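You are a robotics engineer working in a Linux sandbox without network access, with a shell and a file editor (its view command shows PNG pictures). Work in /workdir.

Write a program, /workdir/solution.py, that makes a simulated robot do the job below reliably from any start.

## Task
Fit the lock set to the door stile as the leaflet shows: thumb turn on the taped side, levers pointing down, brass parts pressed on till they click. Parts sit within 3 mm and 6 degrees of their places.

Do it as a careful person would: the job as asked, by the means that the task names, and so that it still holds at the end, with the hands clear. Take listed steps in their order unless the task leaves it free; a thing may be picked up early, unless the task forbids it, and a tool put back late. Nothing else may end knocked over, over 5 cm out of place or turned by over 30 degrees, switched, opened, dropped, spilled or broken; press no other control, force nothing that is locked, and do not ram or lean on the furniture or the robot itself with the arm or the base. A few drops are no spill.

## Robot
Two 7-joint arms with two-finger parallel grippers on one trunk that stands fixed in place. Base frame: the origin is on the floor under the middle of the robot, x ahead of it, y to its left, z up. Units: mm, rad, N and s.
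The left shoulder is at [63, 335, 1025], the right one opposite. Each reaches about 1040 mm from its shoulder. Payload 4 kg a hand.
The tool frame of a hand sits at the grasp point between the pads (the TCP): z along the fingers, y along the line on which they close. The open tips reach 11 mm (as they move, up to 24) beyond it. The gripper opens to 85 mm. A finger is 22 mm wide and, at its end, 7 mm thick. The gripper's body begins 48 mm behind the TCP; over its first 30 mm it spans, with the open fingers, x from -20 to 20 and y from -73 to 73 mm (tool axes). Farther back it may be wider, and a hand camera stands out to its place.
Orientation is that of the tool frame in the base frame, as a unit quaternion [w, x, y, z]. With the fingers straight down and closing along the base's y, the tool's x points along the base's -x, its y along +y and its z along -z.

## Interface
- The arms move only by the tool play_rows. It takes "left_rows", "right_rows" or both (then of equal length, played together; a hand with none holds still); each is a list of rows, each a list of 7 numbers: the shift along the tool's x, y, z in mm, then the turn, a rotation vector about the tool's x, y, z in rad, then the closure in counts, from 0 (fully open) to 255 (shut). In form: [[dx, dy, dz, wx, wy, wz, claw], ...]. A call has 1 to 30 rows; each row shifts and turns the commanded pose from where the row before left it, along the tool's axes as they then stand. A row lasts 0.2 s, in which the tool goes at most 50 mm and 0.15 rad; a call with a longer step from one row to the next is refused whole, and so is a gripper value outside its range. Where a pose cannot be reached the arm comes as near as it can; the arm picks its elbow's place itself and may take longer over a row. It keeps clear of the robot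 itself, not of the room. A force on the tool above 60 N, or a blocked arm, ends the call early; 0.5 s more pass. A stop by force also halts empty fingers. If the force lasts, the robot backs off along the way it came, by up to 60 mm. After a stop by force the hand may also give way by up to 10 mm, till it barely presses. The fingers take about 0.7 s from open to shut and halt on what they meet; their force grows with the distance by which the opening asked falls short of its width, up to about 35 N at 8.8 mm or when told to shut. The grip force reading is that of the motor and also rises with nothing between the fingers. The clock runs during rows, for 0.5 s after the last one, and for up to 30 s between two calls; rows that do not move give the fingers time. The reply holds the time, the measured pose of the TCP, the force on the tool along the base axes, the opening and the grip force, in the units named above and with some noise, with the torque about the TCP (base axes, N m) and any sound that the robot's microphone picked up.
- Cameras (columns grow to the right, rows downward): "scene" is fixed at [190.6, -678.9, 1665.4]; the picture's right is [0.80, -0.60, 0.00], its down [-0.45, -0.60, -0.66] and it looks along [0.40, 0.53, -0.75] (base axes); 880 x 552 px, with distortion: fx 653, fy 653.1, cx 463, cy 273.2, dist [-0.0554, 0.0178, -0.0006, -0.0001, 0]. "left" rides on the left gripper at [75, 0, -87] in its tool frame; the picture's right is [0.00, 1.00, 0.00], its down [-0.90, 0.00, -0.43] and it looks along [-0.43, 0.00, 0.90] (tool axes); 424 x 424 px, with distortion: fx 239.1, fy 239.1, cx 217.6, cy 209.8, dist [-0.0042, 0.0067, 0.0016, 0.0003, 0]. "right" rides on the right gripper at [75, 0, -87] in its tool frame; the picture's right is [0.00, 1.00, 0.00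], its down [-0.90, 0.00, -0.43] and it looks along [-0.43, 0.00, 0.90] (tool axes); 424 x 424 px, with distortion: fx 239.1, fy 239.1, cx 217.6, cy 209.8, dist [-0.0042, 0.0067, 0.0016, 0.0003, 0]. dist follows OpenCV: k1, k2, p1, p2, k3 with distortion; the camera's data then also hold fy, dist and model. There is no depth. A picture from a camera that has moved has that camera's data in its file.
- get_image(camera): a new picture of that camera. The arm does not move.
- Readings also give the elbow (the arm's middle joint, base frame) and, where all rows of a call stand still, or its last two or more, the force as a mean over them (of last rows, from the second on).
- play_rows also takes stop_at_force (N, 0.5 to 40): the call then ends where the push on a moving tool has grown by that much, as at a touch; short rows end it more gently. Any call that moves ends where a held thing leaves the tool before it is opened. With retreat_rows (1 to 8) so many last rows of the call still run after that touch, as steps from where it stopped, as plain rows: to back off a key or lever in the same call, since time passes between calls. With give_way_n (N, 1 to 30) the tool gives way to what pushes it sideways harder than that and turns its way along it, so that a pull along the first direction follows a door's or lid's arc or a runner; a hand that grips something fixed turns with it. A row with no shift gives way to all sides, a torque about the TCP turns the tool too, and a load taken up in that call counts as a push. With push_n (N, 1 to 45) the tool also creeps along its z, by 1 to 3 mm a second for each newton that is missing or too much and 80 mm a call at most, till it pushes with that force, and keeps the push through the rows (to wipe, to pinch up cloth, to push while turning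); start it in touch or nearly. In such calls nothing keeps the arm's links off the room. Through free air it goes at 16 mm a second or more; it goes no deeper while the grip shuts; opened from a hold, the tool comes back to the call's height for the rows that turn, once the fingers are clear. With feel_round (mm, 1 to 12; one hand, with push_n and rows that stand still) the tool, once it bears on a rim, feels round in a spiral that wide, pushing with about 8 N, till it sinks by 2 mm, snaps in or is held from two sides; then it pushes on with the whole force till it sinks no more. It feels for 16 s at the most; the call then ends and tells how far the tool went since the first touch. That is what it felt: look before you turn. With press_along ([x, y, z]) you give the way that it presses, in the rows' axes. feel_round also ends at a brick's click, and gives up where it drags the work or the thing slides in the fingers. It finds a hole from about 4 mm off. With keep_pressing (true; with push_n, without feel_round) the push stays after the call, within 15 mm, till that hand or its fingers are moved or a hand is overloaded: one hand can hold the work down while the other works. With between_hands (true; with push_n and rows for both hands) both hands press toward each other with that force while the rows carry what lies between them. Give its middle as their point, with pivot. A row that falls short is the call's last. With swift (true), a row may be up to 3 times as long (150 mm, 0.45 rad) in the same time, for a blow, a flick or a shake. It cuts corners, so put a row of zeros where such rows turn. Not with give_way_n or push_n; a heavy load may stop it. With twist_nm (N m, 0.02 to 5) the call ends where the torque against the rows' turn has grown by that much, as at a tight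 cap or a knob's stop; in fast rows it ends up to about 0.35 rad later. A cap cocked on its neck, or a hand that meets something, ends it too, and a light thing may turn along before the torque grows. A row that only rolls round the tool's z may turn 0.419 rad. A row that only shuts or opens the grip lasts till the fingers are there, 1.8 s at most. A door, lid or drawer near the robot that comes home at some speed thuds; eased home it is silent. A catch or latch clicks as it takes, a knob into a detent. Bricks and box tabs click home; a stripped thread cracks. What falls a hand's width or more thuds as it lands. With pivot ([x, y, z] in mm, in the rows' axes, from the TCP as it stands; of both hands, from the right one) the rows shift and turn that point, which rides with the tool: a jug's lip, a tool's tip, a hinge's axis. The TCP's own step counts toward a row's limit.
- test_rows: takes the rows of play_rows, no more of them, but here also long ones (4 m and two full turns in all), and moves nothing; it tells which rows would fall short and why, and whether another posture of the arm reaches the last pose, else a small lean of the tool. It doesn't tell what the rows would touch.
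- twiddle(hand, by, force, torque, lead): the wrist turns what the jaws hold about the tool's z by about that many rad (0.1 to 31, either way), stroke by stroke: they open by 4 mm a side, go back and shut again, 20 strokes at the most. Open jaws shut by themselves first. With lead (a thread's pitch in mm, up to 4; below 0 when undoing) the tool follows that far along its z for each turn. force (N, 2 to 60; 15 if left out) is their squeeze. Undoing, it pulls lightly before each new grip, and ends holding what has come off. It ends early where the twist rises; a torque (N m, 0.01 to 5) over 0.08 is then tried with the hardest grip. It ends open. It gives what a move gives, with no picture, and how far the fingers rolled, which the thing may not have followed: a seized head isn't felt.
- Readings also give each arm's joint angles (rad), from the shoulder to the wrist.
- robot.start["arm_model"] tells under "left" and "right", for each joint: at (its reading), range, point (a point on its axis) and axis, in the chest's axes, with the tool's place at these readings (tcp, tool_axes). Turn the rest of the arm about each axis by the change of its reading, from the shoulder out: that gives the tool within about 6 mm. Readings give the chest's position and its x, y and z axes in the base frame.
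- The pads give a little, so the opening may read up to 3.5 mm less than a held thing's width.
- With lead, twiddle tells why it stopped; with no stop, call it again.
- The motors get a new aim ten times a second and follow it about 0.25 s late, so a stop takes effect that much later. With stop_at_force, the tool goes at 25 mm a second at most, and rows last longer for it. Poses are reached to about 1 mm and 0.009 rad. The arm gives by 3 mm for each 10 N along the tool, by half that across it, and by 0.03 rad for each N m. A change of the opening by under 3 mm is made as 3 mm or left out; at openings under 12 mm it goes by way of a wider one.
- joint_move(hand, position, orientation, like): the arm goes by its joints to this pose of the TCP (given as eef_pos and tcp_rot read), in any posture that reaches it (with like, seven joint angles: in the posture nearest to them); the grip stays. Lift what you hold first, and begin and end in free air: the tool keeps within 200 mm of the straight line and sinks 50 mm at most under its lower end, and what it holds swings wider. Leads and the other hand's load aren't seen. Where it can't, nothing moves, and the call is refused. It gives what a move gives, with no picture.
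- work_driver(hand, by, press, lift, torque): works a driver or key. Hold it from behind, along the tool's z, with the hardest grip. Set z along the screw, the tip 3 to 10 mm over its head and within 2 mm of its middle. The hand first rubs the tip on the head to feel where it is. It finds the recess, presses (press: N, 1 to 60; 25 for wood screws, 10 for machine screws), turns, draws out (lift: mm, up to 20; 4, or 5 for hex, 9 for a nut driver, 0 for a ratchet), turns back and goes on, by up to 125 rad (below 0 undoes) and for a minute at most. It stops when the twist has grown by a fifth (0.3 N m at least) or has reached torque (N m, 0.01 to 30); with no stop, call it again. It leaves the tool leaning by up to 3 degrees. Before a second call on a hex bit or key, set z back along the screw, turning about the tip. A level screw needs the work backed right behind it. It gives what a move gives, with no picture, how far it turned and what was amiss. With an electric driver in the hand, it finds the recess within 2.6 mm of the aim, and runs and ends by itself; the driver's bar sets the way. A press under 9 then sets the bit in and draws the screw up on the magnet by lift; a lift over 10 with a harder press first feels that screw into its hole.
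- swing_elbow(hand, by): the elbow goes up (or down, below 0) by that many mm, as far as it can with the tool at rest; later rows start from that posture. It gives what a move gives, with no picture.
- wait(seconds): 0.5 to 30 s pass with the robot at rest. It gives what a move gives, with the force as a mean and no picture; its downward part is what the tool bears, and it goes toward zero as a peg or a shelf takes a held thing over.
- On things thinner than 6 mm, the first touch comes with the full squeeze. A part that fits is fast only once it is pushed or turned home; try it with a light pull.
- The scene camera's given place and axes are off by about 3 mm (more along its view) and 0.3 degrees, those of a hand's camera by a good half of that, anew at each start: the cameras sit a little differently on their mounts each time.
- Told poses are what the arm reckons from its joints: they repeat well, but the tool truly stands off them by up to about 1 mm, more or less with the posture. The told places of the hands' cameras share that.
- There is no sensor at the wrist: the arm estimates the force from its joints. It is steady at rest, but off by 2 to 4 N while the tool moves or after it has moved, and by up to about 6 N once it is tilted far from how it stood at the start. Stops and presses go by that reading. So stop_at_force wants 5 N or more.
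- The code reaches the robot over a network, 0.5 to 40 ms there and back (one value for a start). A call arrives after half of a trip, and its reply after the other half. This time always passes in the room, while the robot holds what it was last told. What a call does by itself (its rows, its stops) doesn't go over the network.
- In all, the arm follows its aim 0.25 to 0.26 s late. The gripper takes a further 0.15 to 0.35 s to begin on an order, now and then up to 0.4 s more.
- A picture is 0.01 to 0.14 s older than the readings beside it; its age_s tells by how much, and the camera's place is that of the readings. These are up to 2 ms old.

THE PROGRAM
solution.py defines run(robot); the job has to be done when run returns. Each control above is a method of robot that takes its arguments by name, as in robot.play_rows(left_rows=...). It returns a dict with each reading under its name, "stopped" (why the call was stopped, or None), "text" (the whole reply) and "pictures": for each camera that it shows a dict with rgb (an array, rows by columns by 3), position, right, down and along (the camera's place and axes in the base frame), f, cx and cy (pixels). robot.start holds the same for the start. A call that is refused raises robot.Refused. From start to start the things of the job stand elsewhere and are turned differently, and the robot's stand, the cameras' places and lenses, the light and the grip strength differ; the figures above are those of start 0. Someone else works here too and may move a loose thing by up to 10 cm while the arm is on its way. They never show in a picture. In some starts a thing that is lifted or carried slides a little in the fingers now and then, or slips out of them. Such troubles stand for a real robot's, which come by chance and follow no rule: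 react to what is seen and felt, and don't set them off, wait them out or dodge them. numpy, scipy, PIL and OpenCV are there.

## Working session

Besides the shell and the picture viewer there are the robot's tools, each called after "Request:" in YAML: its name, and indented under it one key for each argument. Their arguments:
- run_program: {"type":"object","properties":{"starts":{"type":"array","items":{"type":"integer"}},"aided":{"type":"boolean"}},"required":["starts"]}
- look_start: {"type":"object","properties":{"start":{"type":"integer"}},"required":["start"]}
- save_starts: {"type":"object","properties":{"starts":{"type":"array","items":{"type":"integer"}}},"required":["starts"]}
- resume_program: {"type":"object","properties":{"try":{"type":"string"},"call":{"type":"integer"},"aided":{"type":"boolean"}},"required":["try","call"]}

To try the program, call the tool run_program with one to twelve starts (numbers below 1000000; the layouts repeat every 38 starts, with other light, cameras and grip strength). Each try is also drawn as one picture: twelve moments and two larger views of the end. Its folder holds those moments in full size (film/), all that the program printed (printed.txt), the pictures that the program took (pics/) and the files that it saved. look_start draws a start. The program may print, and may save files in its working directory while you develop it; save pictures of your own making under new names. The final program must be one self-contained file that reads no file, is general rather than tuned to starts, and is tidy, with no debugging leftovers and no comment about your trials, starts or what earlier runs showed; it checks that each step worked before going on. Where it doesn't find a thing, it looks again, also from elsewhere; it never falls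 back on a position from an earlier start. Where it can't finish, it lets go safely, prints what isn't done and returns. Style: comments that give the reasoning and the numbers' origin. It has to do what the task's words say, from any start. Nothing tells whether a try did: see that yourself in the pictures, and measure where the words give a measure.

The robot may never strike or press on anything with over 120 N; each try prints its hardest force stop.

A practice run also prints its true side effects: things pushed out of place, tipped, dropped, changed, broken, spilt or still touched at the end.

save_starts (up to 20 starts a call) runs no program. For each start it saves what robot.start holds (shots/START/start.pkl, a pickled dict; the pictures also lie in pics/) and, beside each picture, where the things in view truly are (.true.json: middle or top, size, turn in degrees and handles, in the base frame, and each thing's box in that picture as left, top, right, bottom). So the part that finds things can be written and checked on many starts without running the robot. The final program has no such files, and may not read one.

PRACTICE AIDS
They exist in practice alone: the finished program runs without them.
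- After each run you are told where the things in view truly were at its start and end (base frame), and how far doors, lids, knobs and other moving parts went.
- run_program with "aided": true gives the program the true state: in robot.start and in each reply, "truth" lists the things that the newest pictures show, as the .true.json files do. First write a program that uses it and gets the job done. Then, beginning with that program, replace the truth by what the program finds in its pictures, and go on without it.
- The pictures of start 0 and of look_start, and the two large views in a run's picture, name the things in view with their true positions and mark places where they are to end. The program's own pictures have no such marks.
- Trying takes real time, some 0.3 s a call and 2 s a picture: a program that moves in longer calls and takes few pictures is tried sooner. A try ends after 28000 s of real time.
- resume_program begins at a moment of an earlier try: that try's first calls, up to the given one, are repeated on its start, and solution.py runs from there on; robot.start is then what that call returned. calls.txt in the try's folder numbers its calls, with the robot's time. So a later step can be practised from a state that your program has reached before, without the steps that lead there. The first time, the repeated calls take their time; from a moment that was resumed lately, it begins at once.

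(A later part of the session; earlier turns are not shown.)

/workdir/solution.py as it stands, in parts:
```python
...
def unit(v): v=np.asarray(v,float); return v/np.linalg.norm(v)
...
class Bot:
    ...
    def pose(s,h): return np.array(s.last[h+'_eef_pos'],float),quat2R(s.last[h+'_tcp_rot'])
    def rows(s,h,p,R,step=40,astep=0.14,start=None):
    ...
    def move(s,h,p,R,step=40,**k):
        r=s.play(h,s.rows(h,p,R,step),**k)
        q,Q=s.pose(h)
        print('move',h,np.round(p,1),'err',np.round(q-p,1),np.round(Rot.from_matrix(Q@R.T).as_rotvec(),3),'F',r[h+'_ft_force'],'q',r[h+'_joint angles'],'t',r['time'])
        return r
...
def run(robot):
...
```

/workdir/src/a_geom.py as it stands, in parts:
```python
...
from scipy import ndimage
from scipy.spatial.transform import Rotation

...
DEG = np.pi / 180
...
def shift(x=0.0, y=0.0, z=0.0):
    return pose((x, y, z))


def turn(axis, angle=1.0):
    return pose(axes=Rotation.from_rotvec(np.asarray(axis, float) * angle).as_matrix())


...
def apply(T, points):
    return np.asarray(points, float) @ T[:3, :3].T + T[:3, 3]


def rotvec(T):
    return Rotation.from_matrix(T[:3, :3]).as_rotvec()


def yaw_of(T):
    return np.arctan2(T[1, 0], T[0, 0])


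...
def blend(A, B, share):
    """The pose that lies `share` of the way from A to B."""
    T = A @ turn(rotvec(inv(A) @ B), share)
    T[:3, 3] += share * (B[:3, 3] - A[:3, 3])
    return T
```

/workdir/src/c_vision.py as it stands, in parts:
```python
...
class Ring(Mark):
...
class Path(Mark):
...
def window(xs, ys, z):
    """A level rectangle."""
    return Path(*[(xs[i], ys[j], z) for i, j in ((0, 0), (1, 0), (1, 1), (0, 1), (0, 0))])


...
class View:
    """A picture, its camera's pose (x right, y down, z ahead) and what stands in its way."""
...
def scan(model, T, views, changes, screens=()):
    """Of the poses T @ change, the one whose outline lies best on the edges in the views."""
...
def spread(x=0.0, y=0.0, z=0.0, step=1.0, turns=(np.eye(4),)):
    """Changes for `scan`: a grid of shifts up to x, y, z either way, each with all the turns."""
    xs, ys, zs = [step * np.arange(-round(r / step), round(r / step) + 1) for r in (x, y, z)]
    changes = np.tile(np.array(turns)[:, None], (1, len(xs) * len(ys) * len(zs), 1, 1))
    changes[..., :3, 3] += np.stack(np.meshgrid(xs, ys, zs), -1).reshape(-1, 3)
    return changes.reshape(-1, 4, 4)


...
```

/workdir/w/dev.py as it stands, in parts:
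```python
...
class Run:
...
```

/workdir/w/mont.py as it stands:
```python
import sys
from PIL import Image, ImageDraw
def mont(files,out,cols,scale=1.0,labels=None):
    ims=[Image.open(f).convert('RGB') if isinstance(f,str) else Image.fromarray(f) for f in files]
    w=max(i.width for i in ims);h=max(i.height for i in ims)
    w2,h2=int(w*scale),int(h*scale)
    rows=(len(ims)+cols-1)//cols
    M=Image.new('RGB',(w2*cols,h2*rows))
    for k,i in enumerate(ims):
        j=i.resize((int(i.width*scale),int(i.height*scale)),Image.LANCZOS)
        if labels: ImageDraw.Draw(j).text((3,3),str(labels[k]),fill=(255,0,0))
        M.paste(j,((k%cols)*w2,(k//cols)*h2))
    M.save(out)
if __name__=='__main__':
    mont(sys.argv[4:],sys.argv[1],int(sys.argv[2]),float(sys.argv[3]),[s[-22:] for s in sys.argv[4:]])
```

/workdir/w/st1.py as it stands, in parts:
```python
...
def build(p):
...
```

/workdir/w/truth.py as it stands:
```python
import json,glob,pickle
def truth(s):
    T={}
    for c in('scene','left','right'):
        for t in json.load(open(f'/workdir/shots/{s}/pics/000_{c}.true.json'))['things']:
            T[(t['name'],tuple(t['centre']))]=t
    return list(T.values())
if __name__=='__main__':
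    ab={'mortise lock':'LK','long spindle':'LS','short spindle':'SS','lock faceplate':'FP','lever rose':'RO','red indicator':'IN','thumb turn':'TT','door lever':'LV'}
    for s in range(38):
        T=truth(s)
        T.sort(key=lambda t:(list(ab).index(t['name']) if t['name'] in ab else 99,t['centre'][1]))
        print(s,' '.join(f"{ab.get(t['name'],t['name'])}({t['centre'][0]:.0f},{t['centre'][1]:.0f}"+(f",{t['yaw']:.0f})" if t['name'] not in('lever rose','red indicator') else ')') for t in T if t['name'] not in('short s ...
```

View /workdir/w/m.png

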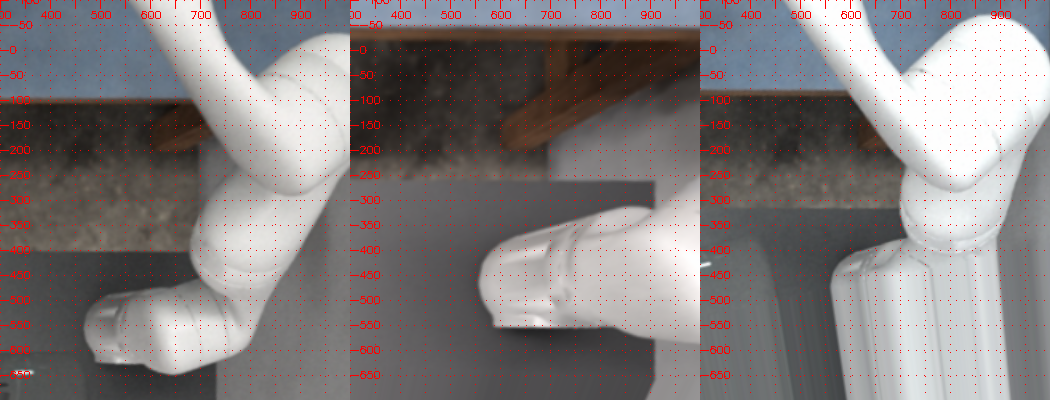

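```bash
cd /workdir
cat > src/d_models.py <<'E'
# ---------------------------------------------------------------------------
# What the things look like.  Sizes were measured in calibrated pictures.
# ---------------------------------------------------------------------------

BENCH_Z = 740.0

# The hand camera in the tool frame, as specified; the real one sits 1 to 2 mm off.
MOUNT = aim((75.0, 0.0, -87.4), (-0.4301, 0.0, 0.9028), Y)

# Edges of one open finger and of the palm (tool frame), on which the camera is calibrated.
HAND_EDGES = [
    [(-10.84, 42.72, 5.92), (-10.71, 42.61, -24.88)], [(6.69, 42.76, 11.64), (-5.17, 42.65, 11.40)],
    [(11.28, 48.15, 7.95), (11.09, 41.88, 7.81)], [(10.92, 44.25, 6.15), (11.11, 44.11, -24.97)],
    [(11.08, 49.31, -1.50), (11.14, 49.21, -24.96)], [(11.12, 48.52, -26.05), (11.13, 44.20, -26.05)],
    [(17.60, 30.02, -48.12), (17.60, 20.65, -59.07)], [(11.56, 14.64, -48.88), (11.55, 7.81, -48.87)],
    [(11.09, 6.95, -48.82), (11.07, 0.44, -50.57)], [(11.10, 15.17, -49.10), (11.10, 15.17, -51.14)]]
OPEN_HAND = [Path(*np.multiply(edge, (1, side, 1))) for edge in HAND_EDGES for side in (1, -1)]


def tip_reach(width):
    """How far the finger tips stand beyond the TCP: they swing on 57 mm links, from 11 to 24 mm."""
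    return np.sqrt(57.15 ** 2 - (width / 2 - 4.9) ** 2) - 32.6


def hand_shape(width):
    """What the gripper hides from a camera at an opening."""
    half, tip = width / 2, tip_reach(width)
    parts = [Box((-12, 12), (-16, 16), (-90, -48)), Box((-15, 15), (-40, 40), (-90, -53))]
    for side in (1, -1):
        knuckle = np.array([0, side * (half + 7.8), tip - 44])
        link = aim(knuckle, (0, side * 12.7, -77) - knuckle, X)
        parts += [Box((-11, 11), (side * half, side * (half + 7)), (tip - 38, tip)),
                  Box((-8, 8), (side * (half + 6), side * (half + 14)), (tip - 38, tip - 5)),
                  Box((-18, 18), (-7, 7), (-7, 57), link),
                  Box((-14, 14), (side * (half + 10), side * 75), (-90, tip - 36))]
    return parts


def hand_balls(width):
    """The hand and wrist as balls (x, y, z, radius in the tool frame), for keeping clear."""
    half, tip = width / 2, tip_reach(width)
    balls = [(0, 0, z, 39) for z in (-125, -160, -195, -230, -265)]
    balls += [(80, 0, -98, 22), (-43, 0, -102, 23), (0, 0, -68, 20)]
    for side in (1, -1):
        balls += [(x, side * (half + 3.5), tip - z, 3.5) for x in (-7.5, 0, 7.5) for z in (3.5, 12, 22, 34)]
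        balls += [(0, side * (half + 7), tip - z, 8) for z in (13, 24, 34)]
        balls += [(x, side * (half + y), tip - 47, 9) for x in (-9, 9) for y in (8, 23)]
        balls += [(0, side * 58, -68 - 0.2 * width, 14), (0, side * 28, -80, 20), (57, side * 30, -158, 26)]
    return np.array(balls, float)


# The stile: origin in the middle of its top, x away from the taped end, the tape on the -y face.
HALF_THICK, BOSS_HEIGHT, BOSS_Z = 22.0, 7.0, -57.0
LEVER_X, TURN_X = -39.0, 39.0
BOSSES = {LEVER_X: (21.5, 6.8), TURN_X: (16.5, 4.9)}  # radius and bore radius
STILE_WOOD = [Box((-130, 130), (-22, 22), (-180, -6), drawn=False),
              window((-130, 130), (-22, 22), 0), window((-90.6, 90.6), (-12.5, 12.5), 0),
              Path((-124, -22, -105), (-124, -22, 0), (-124, -4, 0), (-98, -4, 0), (-98, -22, 0),
                   (-98, -22, -105), (-124, -22, -105))]
for _side in (1, -1):
    STILE_WOOD += [Box((-130, 130), (_side * 12.5, _side * 22), (-7, 0), drawn=False),
                   Box((_side * 90.6, _side * 130), (-22, 22), (-7, 0), drawn=False),
                   Path((-130, _side * 22, 0), (-130, _side * 22, -180)),
                   Path((130, _side * 22, 0), (130, _side * 22, -180))]
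MORTISE = [window((-62.4, 62.4), (-7.8, 7.8), -6)]


def seat(side, x):
    """The frame on a face (side 1 or -1) at a boss, in the stile's frame: z outward, x up."""
    return aim((x, side * HALF_THICK, BOSS_Z), side * Y, Z)


def boss(side, x):
    radius, bore = BOSSES[x]
    foot, face = apply(seat(side, x), [(0, 0, 0), (0, 0, BOSS_HEIGHT)])
    return [Rod(foot, face, radius, rims=(1,)), Ring(face, Y, bore)]


STILE = STILE_WOOD + MORTISE + [piece for s in (1, -1) for x in BOSSES for piece in boss(s, x)]

# Lock and faceplate: origin in the middle of the plate's top, x toward the dead bolt.
LOCK = [Box((-89.5, 89.5), (-11.8, 11.8), (-3, 0)), Box((22.8, 54.8), (-4.8, 4.8), (0, 20)),
        window((-49.5, -27.5), (-6, 6), 0), Box((-49.5, -27.5), (-6, 6), (0, 5), drawn=False),
        Box((-61, 61), (-7, 7), (-81, -3))]
FACEPLATE = [Box((-89.5, 89.5), (-12, 12), (-3, 0)),
             window((-50.2, -27.3), (-6.4, 6.4), 0), window((22.4, 55.5), (-5.1, 5.1), 0)]

# Spindles: origin in the middle, z along them.
LONG_SPINDLE = [Box((-4, 4), (-4, 4), (-52.5, 52.5))]
SHORT_SPINDLE = [Box((-3, 3), (-3, 3), (-36.5, 36.5))]

# Parts for the faces: origin in the middle of the back, z outward, x up once they are fitted.
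ROSE = [Rod((0, 0, 0), (0, 0, 9.4), 25.1), Ring((0, 0, 10), Z, 6.3)]
INDICATOR = [Rod((0, 0, 0), (0, 0, 9.2), 20.1), Rod((0, 0, 9), (0, 0, 20.6), 11.8, rims=(1,)),
             Ring((0, 0, 21), Z, 9.3)]
THUMB_TURN = [Rod((0, 0, 0), (0, 0, 9.2), 20.1), Rod((0, 0, 9), (0, 0, 18), 8, rims=(1,)),
              Box((-15, 15), (-3, 3), (18, 36.5))]
NECK = 48.2  # from the lever's socket to the axis of its handle
LEVER = [Rod((0, 0, 0), (0, 0, 38), 9.4, rims=(0,)), Rod((-11, 0, NECK), (-100, 0, NECK), 9.4, rims=(1,)),
         Rod((0, 0, 36), (-13, 0, NECK + 1), 9.4, drawn=False)]


E
cat > src/e_arm.py <<'E'
# ---------------------------------------------------------------------------
# Moving.  The robot doesn't keep clear of the room, so postures are chosen here.
# ---------------------------------------------------------------------------

# Link lengths and joint ranges (less a margin) from the robot's arm model.
UPPER_ARM, FOREARM, HAND_LENGTH = 420.8, 314.4, 309.5
JOINT_RANGE = np.array([2.95, 2.1, 2.95, 2.45, 2.95, 1.97, 2.95])
OPEN = 85.0


class Trouble(Exception):
    """Something didn't go as planned; the message says what."""


def distance(box, T, points):
    """How far points are from a box at pose T (negative inside)."""
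    q = apply(inv(T @ box.frame), points)
    out = np.maximum(box.low - q, q - box.high)
    return np.linalg.norm(np.maximum(out, 0), axis=-1) + np.minimum(out.max(-1), 0)


def clearance(balls, obstacles):
    """The least gap between balls (..., n, 4) and obstacles, each a box with its pose."""
    gaps = [(distance(box, T, balls[..., :3]) - balls[..., 3]).min(-1) for box, T in obstacles]
    return np.min(gaps, axis=0)


def placed(T, balls):
    return np.column_stack([apply(T, balls[:, :3]), balls[:, 3]])


class Arm:
    def __init__(self, rig, name):
        self.rig, self.name = rig, name
        self.side = 1 if name == "left" else -1
        self.shoulder = np.array(rig.reading["chest position"]) + (60, self.side * 330, 0)
        # The two arms are mirror images: their roll joints count the opposite way.
        self.signs = np.array([-1, 1, 1, 1, 1, 1, 1]) if name == "left" else np.array([1, 1, -1, 1, -1, 1, -1])
        self.aimed = self.at  # rows add to the commanded pose, which isn't reported
        self.claw = 0
        self.told_mount = self.mount = None

    @property
    def at(self):
        w, x, y, z = self.rig.reading[self.name + "_tcp_rot"]
        return pose(self.rig.reading[self.name + "_eef_pos"], Rotation.from_quat([x, y, z, w]).as_matrix())

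    @property
    def joints(self):
        return np.array(self.rig.reading[self.name + "_joint angles"])

    @property
    def width(self):
        return float(np.clip(self.rig.reading[self.name + "_gripper_width"], 0, OPEN))

    @property
    def force(self):
        return np.array(self.rig.reading[self.name + "_ft_force"])

    # -- kinematics, with the 12 mm side offsets of the links left out --

    def postures(self, T):
        """Joint angles that reach T, for elbow places from inboard over upright to level outboard."""
        span = apply(T, (0, 0, -HAND_LENGTH)) - self.shoulder
        length = np.linalg.norm(span)
        if not 280 < length < UPPER_ARM + FOREARM - 12:
            return np.zeros((0, 7))
        way, along = span / length, (UPPER_ARM ** 2 - FOREARM ** 2 + length ** 2) / (2 * length)
        up = unit(Z - way * way[2])
        swing = np.arange(-30, 91, 15)[:, None] * DEG
        elbow = along * way + np.sqrt(UPPER_ARM ** 2 - along ** 2) * (
            np.cos(swing) * up + np.sin(swing) * self.side * np.cross(up, way))
        upper, fore = unit(elbow), unit(span - elbow)
        hinge = unit(np.cross(upper, fore))
        found = []
        shoulders = roll_pitch_roll(np.stack([np.cross(hinge, upper), hinge, upper], -1))
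        forearm = np.stack([np.cross(hinge, fore), hinge, fore], -1)
        wrists = roll_pitch_roll(forearm.transpose(0, 2, 1) @ (T[:3, :3] * (-1, -1, 1)))
        for shoulder in shoulders:
            for wrist in wrists:
                found.append(np.column_stack([shoulder, np.arccos((upper * fore).sum(1)), wrist]))
        found = np.vstack(found) * self.signs
        # The first joint stays facing the bench.
        return found[np.all(np.abs(found) < JOINT_RANGE, axis=1) & (np.abs(found[:, 0]) < 2.0)]

    def body(self, joints, carried):
        """Balls round the arm, and the `carried` ones (tool frame), for each row of joint angles."""
        q = np.atleast_2d(joints) * self.signs
        upper = Rotation.from_euler("ZYZ", q[:, :3])
        fore = upper * Rotation.from_rotvec(q[:, 3:4] * Y)
        tool = (fore * Rotation.from_euler("ZYZ", q[:, 4:])).as_matrix() * (-1, -1, 1)
        elbow = self.shoulder + UPPER_ARM * upper.apply(Z)
        wrist = elbow + FOREARM * fore.apply(Z)
        share = np.array([0.4, 0.6, 0.8, 1.0])[:, None]
        points = [self.shoulder + share * (elbow - self.shoulder)[:, None],
                  elbow[:, None] + share * (wrist - elbow)[:, None],
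                  wrist[:, None] + (carried[:, :3] + HAND_LENGTH * Z) @ tool.transpose(0, 2, 1)]
        radii = np.r_[60, 60, 65, 70, 55, 55, 55, 62, carried[:, 3]]
        return np.dstack([np.concatenate(points, 1), np.tile(radii, (len(q), 1))])

    def strain(self, joints):
        """How awkward postures are: near a joint's end, or with the wrist straight (singular)."""
        near_end = np.maximum(np.abs(joints) - (JOINT_RANGE - 0.35), 0)
        return 20 * (near_end ** 2).sum(1) + 20 * np.maximum(0.45 - np.abs(joints[:, 5]), 0) ** 2

    # -- orders --

    def play(self, rows, **options):
        """Play rows of six numbers; returns why they were stopped, or None."""
        for first in range(0, len(rows), 30):
            part = [[float(v) for v in row] + [self.claw] for row in rows[first:first + 30]]
            stopped = self.rig.order("play_rows", **{self.name + "_rows": part}, **options)
            if stopped or "push_n" in options or "give_way_n" in options:
                self.aimed = self.at
                if stopped:
                    return stopped
            else:
                for row in part:
                    self.aimed = self.aimed @ shift(*row[:3]) @ turn(row[3:6])
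        return None

    def glide(self, T, step=25.0, **options):
        """Go straight to T, by at most `step` mm and a like angle per row."""
        length, angle = gap(self.aimed, T)
        n = int(np.ceil(max(length / step, angle / (0.004 * step), 1)))
        poses = [blend(self.aimed, T, i / n) for i in range(n + 1)]
        moves = [inv(a) @ b for a, b in zip(poses, poses[1:])]
        return self.play([np.r_[move[:3, 3], rotvec(move)] for move in moves], **options)

    def rest(self, rows=2):
        """Stand still; the force reading is then a mean."""
        self.play(np.zeros((rows, 6)))

    def settle(self, T, tolerance=0.3, free=(), tries=8):
        """Get the TCP to T; joint friction leaves it up to 1 mm off, differently at each nudge."""
        self.glide(T, step=15)
        for _ in range(tries):
            error = inv(self.at) @ T
            if np.linalg.norm(np.delete(error[:3, 3], free)) < tolerance and np.linalg.norm(rotvec(error)) < 0.004:
                return
            self.play([np.r_[0.8 * np.clip(error[:3, 3], -5, 5), 0.8 * np.clip(rotvec(error), -0.05, 0.05)], np.zeros(6)])
            self.aimed = T

    def open_to(self, width):
        """0 shuts the fingers with their full force."""
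        self.claw = int(np.clip(round(255 * (1 - width / OPEN)), 0, 255))
        self.rest(1)

    def swing_to(self, T, joints):
        x, y, z, w = Rotation.from_matrix(T[:3, :3]).as_quat()
        stopped = self.rig.order("joint_move", hand=self.name, position=[float(v) for v in T[:3, 3]],
                                 orientation=[float(v) for v in (w, x, y, z)], like=[float(v) for v in joints])
        self.aimed = self.at if stopped else T
        return stopped

    # -- the hand's camera --

    def calibrate(self, picture):
        """Find where the camera really sits from a picture of the open fingers."""
        self.told_mount = inv(self.at) @ View(picture).frame
        views = [View(picture, MOUNT)]
        T = scan(OPEN_HAND, np.eye(4), views, spread(4, 4, 7, step=0.5))
        T, score = fit(OPEN_HAND, T, views, (1.5, 1.5, 2, 0.15, 0.15, 0.15), reach=2.5)
        self.mount = inv(T) @ MOUNT
        return score

    def look(self):
        picture = self.rig.picture(self.name)
        tool = View(picture).frame @ inv(self.told_mount)
        view = View(picture, tool @ self.mount, [(hand_shape(self.width), tool)])
        view.tool = tool
        return view


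def roll_pitch_roll(R):
    """Both ways to write rotations as turns about z, y and z."""
    angles = np.column_stack([np.arctan2(R[:, 1, 2], R[:, 0, 2]), np.arccos(np.clip(R[:, 2, 2], -1, 1)),
                              np.arctan2(R[:, 2, 1], -R[:, 2, 0])])
    return angles, (angles * (1, -1, 1) + (0, np.pi, 0)) % (2 * np.pi) - np.pi


class Rig:
    """The robot with its newest readings."""

    def __init__(self, robot):
        self.robot, self.reading = robot, robot.start
        self.left, self.right = Arm(self, "left"), Arm(self, "right")

    def order(self, control, **arguments):
        self.reading = getattr(self.robot, control)(**arguments)
        return self.reading["stopped"]

    def picture(self, camera):
        return self.robot.get_image(camera=camera)["pictures"][camera]


E
cat > w/build.sh <<'E'
#!/bin/bash
# build.sh [experiment.py]: concatenates the sources, plus an experiment that overrides run()
cd /workdir; cat src/[a-z]_*.py "$@" > solution.py; python3 -m py_compile solution.py
E
chmod +x w/build.sh
cat > w/t.py <<'E'
from dev import *
class FR:
    def __init__(s,d): s.start=d
for s in (0,1):
  rig=Rig(FR(pickle.load(open(f'/workdir/shots/{s}/start.pkl','rb'))))
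  for a in (rig.left,rig.right):
    Q=a.postures(a.at); i=np.abs(Q-a.joints).sum(1).argmin(); print(len(Q),a.joints,Q[i]); print(a.body(a.joints,np.array([[0,0,0,1.]]))[0,[3,7,8]].tolist(),a.at[:3,3])
E
cd w; python3 t.py
```

```text
12 [ 0.52  0.08 -0.06  1.29  0.01  1.77  2.57] [ 0.57  0.08 -0.    1.29  0.    1.77  2.57]
[[90.09633028180637, 313.12382907675664, 1444.086062942499, 70.0], [348.7696286211947, 145.56932293397836, 1506.222784753933, 62.0], [348.68713226355675, 145.58885700311484, 1196.7227963649652, 1.0]] [ 347.1  145.  1196.8]
12 [ 0.18  0.08 -0.42  1.42  0.03  1.65  2.54] [ 0.57  0.06  0.    1.43 -0.    1.65  2.57]
[[92.75412047478883, -323.8566833122964, 1444.1875763826984, 70.0], [351.69253574794857, -147.38536065889156, 1469.8025988652676, 62.0], [352.17569940554847, -147.3472143887295, 1160.3029783521852, 1.0]] [ 346.2 -147.5 1160.4]
11 [ 2.18 -0.59  1.48  1.53  0.59  1.65  2.48] [-0.65  0.24 -0.89  1.5   0.18  1.49  2.9 ]
[[194.07947546002885, 522.8415198976385, 1373.6909053211784, 70.0], [441.16463155236727, 330.2605257162097, 1400.315073269065, 62.0], [441.5061605490004, 329.39966359371914, 1090.8164589355747, 1.0]] [ 443.7  314.1 1098.3]
14 [ 0.58  0.16 -0.08  1.33  0.01  1.64  2.48] [ 0.65  0.16 -0.    1.34  0.    1.64  2.49]
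[[117.60449749319835, -292.4070018517236, 1439.6537537566996, 70.0], [365.1578808272434, -99.92827914458283, 1462.383111532382, 62.0], [365.49010047775835, -99.77376462381486, 1152.8833284058558, 1.0]] [ 363.5  -99.1 1153.6]
```

```bash
cd /workdir; cat > w/x0.py <<'E'
import pickle, os
np.set_printoptions(precision=2,suppress=True,linewidth=160)
_order=Rig.order
def order(self,control,**a):
    st=_order(self,control,**a); self.n=getattr(self,'n',0)+1
    extra=[l for l in self.reading['text'].split('\n') if not l.startswith(('left_','right_','chest','time','left joints','right joints'))]
    if st or extra: print('  #',self.n,control,extra)
    return st
Rig.order=order
_pic=Rig.picture
def picture(self,c): self.n=getattr(self,'n',0)+1; return _pic(self,c)
Rig.picture=picture
ST=shift(670,-100,920)
OBS=[(Box((-250,450),(-675,675),(-300,-180)),ST),(Box((-130,130),(-22,22),(-180,0)),ST),(Box((-2000,2000),(-900,-700),(-900,900)),ST)]
def travel(arm,T):
    Q=arm.postures(T); balls=hand_balls(arm.width)
    c=clearance(arm.body(Q,balls[:5]),OBS)
    cost=arm.strain(Q)+0.1*np.abs(Q-arm.joints).sum(1)+np.maximum(60-c,0)/20
    q=Q[cost.argmin()]; t=arm.rig.reading['time']
    path=arm.joints+np.linspace(0,1,20)[:,None]*(q-arm.joints); pc=clearance(arm.body(path,balls),OBS).min()
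    arm.swing_to(T,q); print('travel',arm.name,q,arm.joints,'clear',round(pc),'dt',round(arm.rig.reading['time']-t,1))
def rep(arm,tag,T):
    D=inv(T)@arm.at; print(tag,'off',D[:3,3],rotvec(D)/DEG,'F',T[:3,:3].T@arm.force,'w',arm.width,'n',arm.rig.n)
def setup(robot):
    rig=Rig(robot); rig.n=0
    d=pickle.load(open('/workdir/shots/0/start.pkl','rb')); r=rig.reading; rig.reading=d
    for a in(rig.left,rig.right): a.calibrate(d['pictures'][a.name])
    rig.reading=r
    for a in(rig.left,rig.right): a.claw=255 if r[a.name+'_gripper_force']>10 else int(round(255*(1-a.width/85)))
    return rig
def viewpose(target,axes,d):
    T=pose(axes=axes[:3,:3]); C=T@MOUNT; T[:3,3]=np.asarray(target)-C[:3,2]*d-C[:3,3]; return T
def down(yaw,tilt=0): return turn(Z,yaw)@aim((0,0,0),-Z,-X)@turn(Y,-tilt)
def grip_at(p,axes,width,over):
    T=pose(p,axes[:3,:3]); return T@shift(z=over-tip_reach(width))
E
cat > w/e1.py <<'E'
def run(robot):
    rig=setup(robot); L,R=rig.left,rig.right
    LK=shift(538,296,829)@turn(Z,36*DEG)
    G=grip_at((38.8,0,5.5),down(0,20*DEG),10,0)
    travel(L,viewpose(ST[:3,3],down(0,25*DEG),230)); L.rest(); v=L.look()
    S,sc=fit(STILE,ST,[v],(2,2,1,.1,.1,1),reach=5); print('stile',S[:3,3],rotvec(S)/DEG,sc)
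    travel(L,viewpose(LK[:3,3],LK@G,190)); L.rest(); v=L.look()
    LK,sc=fit(LOCK,LK,[v],(2,2,.5,.1,.1,2),reach=5); print('lock',LK[:3,3],yaw_of(LK)/DEG,sc)
    L.open_to(30); L.glide(shift(z=40)@LK@G); L.settle(LK@G); rep(L,'at',LK@G); L.open_to(0); L.rest(); rep(L,'gripped',LK@G); H=inv(L.at)@LK
    L.glide(shift(z=130)@LK@G,step=12); L.rest(3); print('F',L.force); v=L.look()
    T,sc=fit(LOCK,v.tool@H,[v],(2,.3,2,.5,3,.5),reach=5); D=inv(v.tool@H)@T; print('inhand',D[:3,3],rotvec(D)/DEG,sc)
    L.glide(shift(z=220)@LK@G)
    P=S@shift(z=-3)
    travel(L,shift(z=125)@P@inv(H)); L.rest(3); v=L.look()
    T,sc=fit(LOCK,v.tool@H,[v],(2,.3,2,.5,3,.5),reach=5); D=inv(v.tool@H)@T; print('inhand',D[:3,3],rotvec(D)/DEG,sc)
    travel(R,viewpose(apply(P,(0,0,40)),aim((0,0,0),(0,1,-0.1),Z),260)); R.rest(); R.look()
    L.settle(shift(z=84)@P@inv(H)); L.rest(3); rep(L,'pre',P@inv(H)); L.look(); R.look()
    L.glide(shift(z=-2)@P@inv(H),step=5,stop_at_force=8); L.rest(3); rep(L,'in',P@inv(H)); R.look()
    L.open_to(30); L.glide(shift(z=60)@L.at); L.open_to(85); L.rest(); v=L.look()
    T,sc=fit(LOCK[:4],P,[v],(2,2,2,.5,.5,.5),reach=5); D=inv(P)@T; print('placed',D[:3,3],rotvec(D)/DEG,sc)
    travel(L,pose((400,330,1100),down(0)[:3,:3])); print('STEP',rig.n)
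E
w/build.sh w/x0.py w/e1.py
```

```text
(no output)
```

Request:
run_program:
  starts: [0]

```text
start 0: the program crashed; ended at 27 s after 23 calls; force stops 0; side effects: ls lock is still touched; picture: runs/008_start0/film.png
truly, at the start (base frame, mm): mortise lock middle [538.0, 296.0, 799.0], turned -54.0 degrees; long spindle middle [635.0, -457.0, 764.0], turned -99.0 degrees; short spindle middle [576.0, -448.0, 763.0], turned -99.0 degrees; lock faceplate middle [694.0, -467.0, 761.0], turned -9.0 degrees; lever rose middle [681.0, -224.0, 745.0], turned -168.0 degrees; lever rose middle [693.0, -304.0, 745.0], turned -77.0 degrees; red indicator middle [774.0, 208.0, 750.0], turned -22.0 degrees; thumb turn middle [490.0, -188.0, 758.0], turned 99.0 degrees; door lever middle [712.0, 39.0, 749.0], turned 145.0 degrees; door lever middle [542.0, -317.0, 749.0], turned 162.0 degrees
truly, at the end (base frame, mm): mortise lock middle [539.0, 296.0, 1018.0], turned -54.0 degrees; long spindle middle [635.0, -457.0, 764.0], turned -99.0 degrees; short spindle middle [576.0, -448.0, 763.0], turned -99.0 degrees; lock faceplate middle [694.0, -467.0, 761.0], turned -9.0 degrees; lever rose middle [681.0, -224.0, 745.0], turned -168.0 degrees; lever rose middle [693.0, -304.0, 745.0], turned -77.0 degrees; red indicator middle [774.0, 208.0, 750.0], turned -22.0 degrees; thumb turn middle [490.0, -188.0, 758.0], turned 99.0 degrees; door lever middle [712.0, 39.0, 749.0], turned 145.0 degrees; door lever middle [542.0, -317.0, 749.0], turned 162.0 degrees; lock holder middle [538.0, 297.0, 760.0], turned -54.0 degrees
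travel left [0.81 0.73 0.   0.97 0.34 1.16 2.24] [ 0.81  0.73 -0.02  0.97  0.36  1.16  2.23] clear 89 dt 3.1
stile [670.12 -99.82 919.4 ] [0.01 0.03 0.02] 0.8444451759321764
travel left [0.75 0.44 0.59 1.96 0.04 0.58 2.25] [0.7  0.41 0.52 1.98 0.12 0.58 2.18] clear 54 dt 3.4
lock [538.39 296.24 828.57] 36.13439747537864 0.7233668462627866
at off [ 0.72 -0.27 -0.22] [-0.26  0.41  0.  ] F [ 1.99 -2.54  0.77] w 29.5 n 17
gripped off [ 0.59 -0.24 -0.17] [-0.26  0.41  0.  ] F [ 1.89 -2.52  0.91] w 10.1 n 19
F [ 2.  -2.  -7.2]
inhand [-0.33 -0.27 -0.43] [-0.11 -0.89 -0.06] 0.7143229755269874
Traceback (most recent call last):
  File "solution.py", line 682, in run
    travel(L,shift(z=125)@P@inv(H)); L.rest(3); v=L.look()
    ~~~~~~^^^^^^^^^^^^^^^^^^^^^^^^^
  File "solution.py", line 652, in travel
    q=Q[cost.argmin()]; t=arm.rig.reading['time']
        ~~~~~~~~~~~^^
ValueError: attempt to get argmin of an empty sequence
```

```bash
cd /workdir; sed -i 's/G=grip_at((38.8,0,5.5),down(0,20\*DEG),10,0)/G=grip_at((41,0,7.5),down(np.pi,-35*DEG),10,0)/; s/viewpose(ST\[:3,3\],down(0,25\*DEG),230)/viewpose(ST[:3,3],down(np.pi,-35*DEG),230)/' w/e1.py; w/build.sh w/x0.py w/e1.py
```

```text
(no output)
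```

Request:
run_program:
  starts: [0]

```text
start 0: the program crashed; ended at 0 s after 1 calls; force stops 0; side effects: none; picture: runs/009_start0/film.png
truly, at the start (base frame, mm): mortise lock middle [538.0, 296.0, 799.0], turned -54.0 degrees; long spindle middle [635.0, -457.0, 764.0], turned -99.0 degrees; short spindle middle [576.0, -448.0, 763.0], turned -99.0 degrees; lock faceplate middle [694.0, -467.0, 761.0], turned -9.0 degrees; lever rose middle [681.0, -224.0, 745.0], turned -168.0 degrees; lever rose middle [693.0, -304.0, 745.0], turned -77.0 degrees; red indicator middle [774.0, 208.0, 750.0], turned -22.0 degrees; thumb turn middle [490.0, -188.0, 758.0], turned 99.0 degrees; door lever middle [712.0, 39.0, 749.0], turned 145.0 degrees; door lever middle [542.0, -317.0, 749.0], turned 162.0 degrees
truly, at the end (base frame, mm): mortise lock middle [538.0, 296.0, 799.0], turned -54.0 degrees; long spindle middle [635.0, -457.0, 764.0], turned -99.0 degrees; short spindle middle [576.0, -448.0, 763.0], turned -99.0 degrees; lock faceplate middle [694.0, -467.0, 761.0], turned -9.0 degrees; lever rose middle [681.0, -224.0, 745.0], turned -168.0 degrees; lever rose middle [693.0, -304.0, 745.0], turned -77.0 degrees; red indicator middle [774.0, 208.0, 750.0], turned -22.0 degrees; thumb turn middle [490.0, -188.0, 758.0], turned 99.0 degrees; door lever middle [712.0, 39.0, 749.0], turned 145.0 degrees; door lever middle [542.0, -317.0, 749.0], turned 162.0 degrees
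Traceback (most recent call last):
  File "solution.py", line 673, in run
    travel(L,viewpose(ST[:3,3],down(np.pi,-35*DEG),230)); L.rest(); v=L.look()
    ~~~~~~^^^^^^^^^^^^^^^^^^^^^^^^^^^^^^^^^^^^^^^^^^^^^^
  File "solution.py", line 654, in travel
    arm.swing_to(T,q); print('travel',arm.name,q,arm.joints,'clear',round(pc),'dt',round(arm.rig.reading['time']-t,1))
    ~~~~~~~~~~~~^^^^^
  File "solution.py", line 588, in swing_to
    stopped = self.rig.order("joint_move", hand=self.name, position=[float(v) for v in T[:3, 3]],
  File "solution.py", line 638, in order
    st=_order(self,control,**a); self.n=getattr(self,'n',0)+1
  File "solution.py", line 627, in order
    self.reading = getattr(self.robot, control)(**arguments)
                   ~~~~~~~~~~~~~~~~~~~~~~~~~~~~^^^^^^^^^^^^^
Refused: it found no way there; nothing moved
```

```bash
cd /workdir; python3 - <<'E'
s=open('src/e_arm.py').read()
a=s.index('    # -- kinematics, with'); b=s.index('    def strain(')
s=s[:a]+'''    # -- kinematics --

    def chain(self, joints):
        """For rows of joint angles: a point on each joint's axis, the axes, and the tool's pose."""
        turned = np.atleast_2d(joints) - self.model["at"]
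        R, t = np.tile(np.eye(3), (len(turned), 1, 1)), np.tile(self.chest, (len(turned), 1))
        points, axes = [], []
        for point, axis, angle in zip(np.array(self.model["point"]), unit(self.model["axis"]), turned.T):
            points.append(R @ point + t)
            axes.append(R @ axis)
            R = R @ Rotation.from_rotvec(angle[:, None] * axis).as_matrix()
            t = points[-1] - R @ point
        tool = np.tile(np.eye(4), (len(turned), 1, 1))
        tool[:, :3, :3], tool[:, :3, 3] = R @ np.transpose(self.model["tool_axes"]), R @ self.model["tcp"] + t
        return np.stack(points, 1), np.stack(axes, 1), tool

    def follow(self, joints, T):
        """From each row of joint angles, the nearest that reaches T, and whether it does."""
        for _ in range(5):
            points, axes, tool = self.chain(joints)
            # Turns are weighed by 200 mm, so that they count about as much as shifts.
            J = np.dstack([np.cross(axes, tool[:, None, :3, 3] - points), 200 * axes])
            twist = Rotation.from_matrix(T[:3, :3] @ tool[:, :3, :3].transpose(0, 2, 1)).as_rotvec()
            miss = np.hstack([T[:3, 3] - tool[:, :3, 3], 200 * twist])
            pull = np.linalg.solve(J.transpose(0, 2, 1) @ J + 25 * np.eye(6), miss[..., None])
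            joints = joints + np.clip((J @ pull)[..., 0], -0.4, 0.4)
        good = (np.linalg.norm(miss, axis=1) < 1) & np.all(np.abs(joints) < JOINT_RANGE, axis=1)
        return joints, good & (joints[:, 3] > 0.3)  # a straighter elbow leaves no reach to spare

    def postures(self, T):
        """Joint angles that reach T, for elbow places from inboard over upright to level outboard.

        They are solved for an ideal shoulder, elbow and wrist, then refined on the arm's model.
        """
        span = apply(T, (0, 0, -HAND_LENGTH)) - self.shoulder
        length = np.linalg.norm(span)
        if not 260 < length < UPPER_ARM + FOREARM - 4:
            return np.zeros((0, 7))
        way, along = span / length, (UPPER_ARM ** 2 - FOREARM ** 2 + length ** 2) / (2 * length)
        up = unit(Z - way * way[2])
        swing = np.arange(-40, 91, 20)[:, None] * DEG
        elbow = along * way + np.sqrt(UPPER_ARM ** 2 - along ** 2) * (
            np.cos(swing) * up + np.sin(swing) * self.side * np.cross(up, way))
        upper, fore = unit(elbow), unit(span - elbow)
        hinge, bend = unit(np.cross(upper, fore)), np.arccos((upper * fore).sum(1))
        shoulders = roll_pitch_roll(np.stack([np.cross(hinge, upper), hinge, upper], -1))
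        wrists = roll_pitch_roll(np.stack([np.cross(hinge, fore), hinge, fore], 1) @ (T[:3, :3] * (-1, -1, 1)))
        found = np.vstack([np.column_stack([s, bend, w]) for s in shoulders for w in wrists]) * self.signs
        found, good = self.follow(found[np.abs(found[:, 0]) < 2.2], T)  # the shoulder faces the bench
        return found[good]

    def body(self, joints, carried):
        """Balls round the arm, and the `carried` ones (tool frame), for each row of joint angles."""
        points, _, tool = self.chain(joints)
        shoulder, elbow, wrist = points[:, 1:2], points[:, 3:4], points[:, 5:6]
        share = np.array([0.4, 0.6, 0.8, 1.0])[:, None]
        centres = [shoulder + share * (elbow - shoulder), elbow + share * (wrist - elbow),
                   tool[:, None, :3, 3] + carried[:, :3] @ tool[:, :3, :3].transpose(0, 2, 1)]
        radii = np.r_[55, 55, 62, 72, 50, 50, 52, 62, carried[:, 3]]
        return np.dstack([np.concatenate(centres, 1), np.tile(radii, (len(tool), 1))])

'''+s[b:]
s=s.replace('''        self.shoulder = np.array(rig.reading["chest position"]) + (60, self.side * 330, 0)
''','''        self.model, self.chest = rig.reading["arm_model"][name], np.array(rig.reading["chest position"])
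        self.shoulder = self.chest + (60, self.side * 330, 0)
''')
s=s.replace('''        self.told_mount = self.mount = None
''','''        self.told_mount = self.mount = None
        self.load = np.zeros((0, 4))  # balls round what the hand holds, in the tool frame
''')
s=s.replace('''    def swing_to(self, T, joints):
        x, y, z, w = Rotation.from_matrix(T[:3, :3]).as_quat()
        stopped = self.rig.order("joint_move", hand=self.name, position=[float(v) for v in T[:3, 3]],
                                 orientation=[float(v) for v in (w, x, y, z)], like=[float(v) for v in joints])
        self.aimed = self.at if stopped else T
        return stopped
''','''    def swing_to(self, T, joints, splits=3):
        """Go straight in joint space.  The robot refuses wide swings, so those go in halves."""
        path = self.chain(np.linspace(self.joints, joints, 9))[2]
        stray = path[:, :3, 3] - np.linspace(path[0, :3, 3], path[-1, :3, 3], 9)
        sink = min(path[0, 2, 3], path[-1, 2, 3]) - path[:, 2, 3].min()
        if not splits or (np.linalg.norm(stray, axis=1).max() < 150 and sink < 30):
            x, y, z, w = Rotation.from_matrix(T[:3, :3]).as_quat().tolist()
            try:
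                stopped = self.rig.order("joint_move", hand=self.name, position=T[:3, 3].tolist(),
                                         orientation=[w, x, y, z], like=joints.tolist())
            except self.rig.robot.Refused as refusal:
                if splits < 2:
                    raise Trouble(f"the {self.name} arm can't go there: {refusal}") from refusal
            else:
                self.aimed = self.at if stopped else T
                if stopped:
                    raise Trouble(f"the {self.name} arm was {stopped}")
                return
        self.swing_to(path[4], (self.joints + joints) / 2, splits - 1)
        self.swing_to(T, joints, splits - 1)

    # -- planning --

    def carried(self, width=None):
        return np.vstack([hand_balls(self.width if width is None else width), self.load])

    def room(self, joints, carried, with_other=True):
        """The least gap to the room, the robot's columns and the other arm, per row of joint angles."""
        balls = self.body(joints, carried)
        gaps = clearance(balls, self.rig.obstacles())
        others = np.array([[*(arm.shoulder - z * Z), 60] for arm in self.rig.arms for z in (0, 100, 200)])
        if with_other:
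            other = self.rig.other(self)
            others = np.vstack([others, other.body(other.joints, other.carried())[0]])
        apart = cdist(balls[:, 1:, :3].reshape(-1, 3), others[:, :3]) - others[:, 3]
        apart = apart.min(1).reshape(len(balls), -1) - balls[:, 1:, 3]
        return np.minimum(gaps, apart.min(1) - 10)

    def options(self, route, with_other=True):
        """Postures at the first pose from which the rest can be reached by straight moves, with costs."""
        first = joints = self.postures(route[0])
        cost = np.zeros(len(first))
        for T in route:
            if len(first):
                joints, good = self.follow(joints, T)
                room = self.room(joints, hand_balls(OPEN)[3:5], with_other)  # the arm and wrist alone
                cost = np.maximum(cost, self.strain(joints) + np.maximum(70 - room, 0) / 25)
                good &= room > 15
                first, joints, cost = first[good], joints[good], cost[good]
        return first, cost

    def travel(self, T, then=()):
        """Go to T through free air, in a posture that suits the straight moves to the poses `then`."""
        goals, cost = self.options([T, *then])
        if not len(goals):
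            raise Trouble(f"the {self.name} arm can't reach {np.round(T[:3, 3])}")
        start, carried = self.joints, self.carried()
        goals = goals[np.argsort(cost + 0.15 * np.abs(goals - start).sum(1))][:4]
        ends = self.room(np.vstack([start, goals]), carried)

        def clear(stops, least):
            """Whether a path keeps 30 mm off everything, or what its ends do where that is less."""
            path = np.vstack([np.linspace(a, b, 3 + int(np.abs(b - a).max() / 0.05)) for a, b in zip(stops, stops[1:])])
            if self.room(path[::6], carried).min() < min(least) - 3 and min(least) < 33:
                return False
            tcp = self.chain(path)[2][:, :3, 3]
            away = [np.linalg.norm(tcp - tcp[i], axis=1) for i in (0, -1)]
            need = np.minimum(30, np.minimum(least[0] - 3 + 0.1 * away[0], least[1] - 3 + 0.1 * away[1]))
            return np.all(self.room(path, carried) >= need)

        for goal, end in zip(goals, ends[1:]):
            if clear([start, goal], (ends[0], end)):
                return self.swing_to(T, goal)
        # No straight swing is clear: try stops on the way, the shortest detours first.
        chance = np.random.default_rng(0)
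        which = chance.integers(0, len(goals), 400)
        stops = start + chance.uniform(0.1, 0.9, (400, 1)) * (goals[which] - start)
        stops += chance.normal(size=(400, 7)) * chance.uniform(0.1, 0.7, (400, 1))
        stops[:, 1] -= np.sign(stops[:, 1]) * chance.uniform(0, 0.4, 400)  # a raised shoulder lifts the hand
        usable = np.all(np.abs(stops) < JOINT_RANGE, axis=1) & (stops[:, 3] > 0.3) & (self.room(stops, carried) > 50)
        detour = np.linalg.norm(stops - start, axis=1) + np.linalg.norm(stops - goals[which], axis=1) + 0.3 * which
        for i in [i for i in np.argsort(detour) if usable[i]][:80]:
            if clear([start, stops[i], goals[which[i]]], (ends[0], ends[1 + which[i]])):
                self.swing_to(self.chain(stops[i])[2][0], stops[i])
                return self.swing_to(T, goals[which[i]])
        raise Trouble(f"the {self.name} arm finds no clear way to {np.round(T[:3, 3])}")
''')
s=s.replace('''        self.left, self.right = Arm(self, "left"), Arm(self, "right")
''','''        self.arms = self.left, self.right = Arm(self, "left"), Arm(self, "right")
        self.fixed = {"bench": [(Box((-2000, 2000), (-2000, 2000), (0, BENCH_Z)), np.eye(4))]}

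    def other(self, arm):
        return self.right if arm is self.left else self.left

    def obstacles(self):
        return [obstacle for group in self.fixed.values() for obstacle in group]
''')
open('src/e_arm.py','w').write(s)
s=open('src/a_geom.py').read()
s=s.replace('from scipy.spatial.transform','from scipy.spatial.distance import cdist\nfrom scipy.spatial.transform')
open('src/a_geom.py','w').write(s)
s=open('w/x0.py').read()
a=s.index('def travel'); b=s.index('def rep(')
s=s[:a]+'''def travel(arm,T,then=()):
    t=arm.rig.reading['time']; n=arm.rig.n; arm.travel(T,then); print('travel',arm.name,arm.joints,'calls',arm.rig.n-n,'dt',round(arm.rig.reading['time']-t,1))
def park(arm): travel(arm,pose((400,arm.side*380,1150),down(-arm.side*0.0+arm.side*0.5)[:3,:3]))
'''+s[b:]
s=s.replace('''    rig=Rig(robot); rig.n=0
    d=pickle.load(open('/workdir/shots/0/start.pkl','rb')); r=rig.reading; rig.reading=d''','''    d=pickle.load(open('/workdir/shots/0/start.pkl','rb'))
    if 'arm_model' not in robot.start: robot.start['arm_model']=d['arm_model']
    rig=Rig(robot); rig.n=0; rig.fixed['s']=OBS
    r=rig.reading; rig.reading=d''')
open('w/x0.py','w').write(s)
s=open('w/e1.py').read()
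s=s.replace("    LK=shift(538","    park(R)\n    LK=shift(538").replace("travel(L,pose((400,330,1100),down(0)[:3,:3]))","park(L)")
open('w/e1.py','w').write(s)
E
w/build.sh w/x0.py w/e1.py; cd w; python3 t.py | head -3
```

```text
12 [ 0.52  0.08 -0.06  1.29  0.01  1.77  2.57] [ 0.57  0.08  0.    1.29 -0.    1.77  2.57]
[[92.41242449323818, 318.0175528220707, 1444.088967628937, 72.0], [347.4652367276852, 144.96782543635382, 1506.2442155506749, 62.0], [347.3307744395298, 144.90429020775494, 1196.7441866588192, 1.0]] [ 347.1  145.  1196.8]
12 [ 0.18  0.08 -0.42  1.42  0.03  1.65  2.54] [ 0.57  0.06  0.    1.43 -0.    1.65  2.58]
```

Request:
run_program:
  starts: [0]

```text
start 0: the program ran to its end; ended at 78 s after 47 calls; force stops 0; side effects: none; picture: runs/010_start0/film.png
truly, at the start (base frame, mm): mortise lock middle [538.0, 296.0, 799.0], turned -54.0 degrees; long spindle middle [635.0, -457.0, 764.0], turned -99.0 degrees; short spindle middle [576.0, -448.0, 763.0], turned -99.0 degrees; lock faceplate middle [694.0, -467.0, 761.0], turned -9.0 degrees; lever rose middle [681.0, -224.0, 745.0], turned -168.0 degrees; lever rose middle [693.0, -304.0, 745.0], turned -77.0 degrees; red indicator middle [774.0, 208.0, 750.0], turned -22.0 degrees; thumb turn middle [490.0, -188.0, 758.0], turned 99.0 degrees; door lever middle [712.0, 39.0, 749.0], turned 145.0 degrees; door lever middle [542.0, -317.0, 749.0], turned 162.0 degrees
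truly, at the end (base frame, mm): mortise lock middle [670.0, -99.0, 887.0], turned -90.0 degrees; long spindle middle [635.0, -457.0, 764.0], turned -99.0 degrees; short spindle middle [576.0, -448.0, 763.0], turned -99.0 degrees; lock faceplate middle [694.0, -467.0, 761.0], turned -9.0 degrees; lever rose middle [681.0, -224.0, 745.0], turned -168.0 degrees; lever rose middle [693.0, -304.0, 745.0], turned -77.0 degrees; red indicator middle [774.0, 208.0, 750.0], turned -22.0 degrees; thumb turn middle [490.0, -188.0, 758.0], turned 99.0 degrees; door lever middle [712.0, 39.0, 749.0], turned 145.0 degrees; door lever middle [542.0, -317.0, 749.0], turned 162.0 degrees; parts rest middle [640.0, -458.0, 750.0], turned -99.0 degrees; leaflet middle [978.0, -386.0, 873.0], turned -100.0 degrees; lock holder middle [538.0, 297.0, 760.0], turned -54.0 degrees
travel right [-1.17  0.26 -1.33  1.43  0.25  1.65  2.51] calls 1 dt 4.6
travel left [ 0.86  0.69  0.03  1.09  0.52  0.99 -1.05] calls 1 dt 11.1
stile [669.36 -98.43 919.53] [-0.01  0.03 -0.03] 0.7617747499979916
travel left [ 0.52  0.4   0.02  2.14  1.1   0.61 -2.06] calls 1 dt 3.8
lock [537.62 297.83 828.69] 36.151365535656026 0.7717976607050527
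at off [-0.15 -0.02 -0.11] [-0.12 -0.02 -0.19] F [-3.24  0.33  3.35] w 29.5 n 13
gripped off [-0.02  0.12 -0.26] [-0.26 -0.08 -0.09] F [-2.89  0.77  3.59] w 10.1 n 15
F [-0.3 -2.5 -7.8]
inhand [ 0.55 -0.03 -1.05] [ 0.01 -0.75 -0.18] 0.6813084561309236
travel left [ 0.75  0.84  0.    0.68  0.43  1.18 -0.82] calls 1 dt 3.6
inhand [ 0.33 -0.05 -0.65] [-0.02  0.2  -0.06] 0.8042554542609857
travel right [-0.73  1.49 -1.39  0.97 -0.09  1.34  1.65] calls 1 dt 3.9
pre off [ 48.3    0.65 -69.29] [ 0.15 -0.23  0.15] F [-3.74  2.46  6.43] w 10.1 n 35
in off [0.18 0.64 0.05] [0.15 0.13 0.15] F [-2.69  2.17  5.09] w 10.1 n 39
placed [ 0.68  0.59 -3.02] [ 0.16 -0.21  0.01] 0.8105600912456463
travel left [ 1.74 -0.24  1.62  1.49  0.24  1.64  2.54] calls 2 dt 11.4
STEP 47
```

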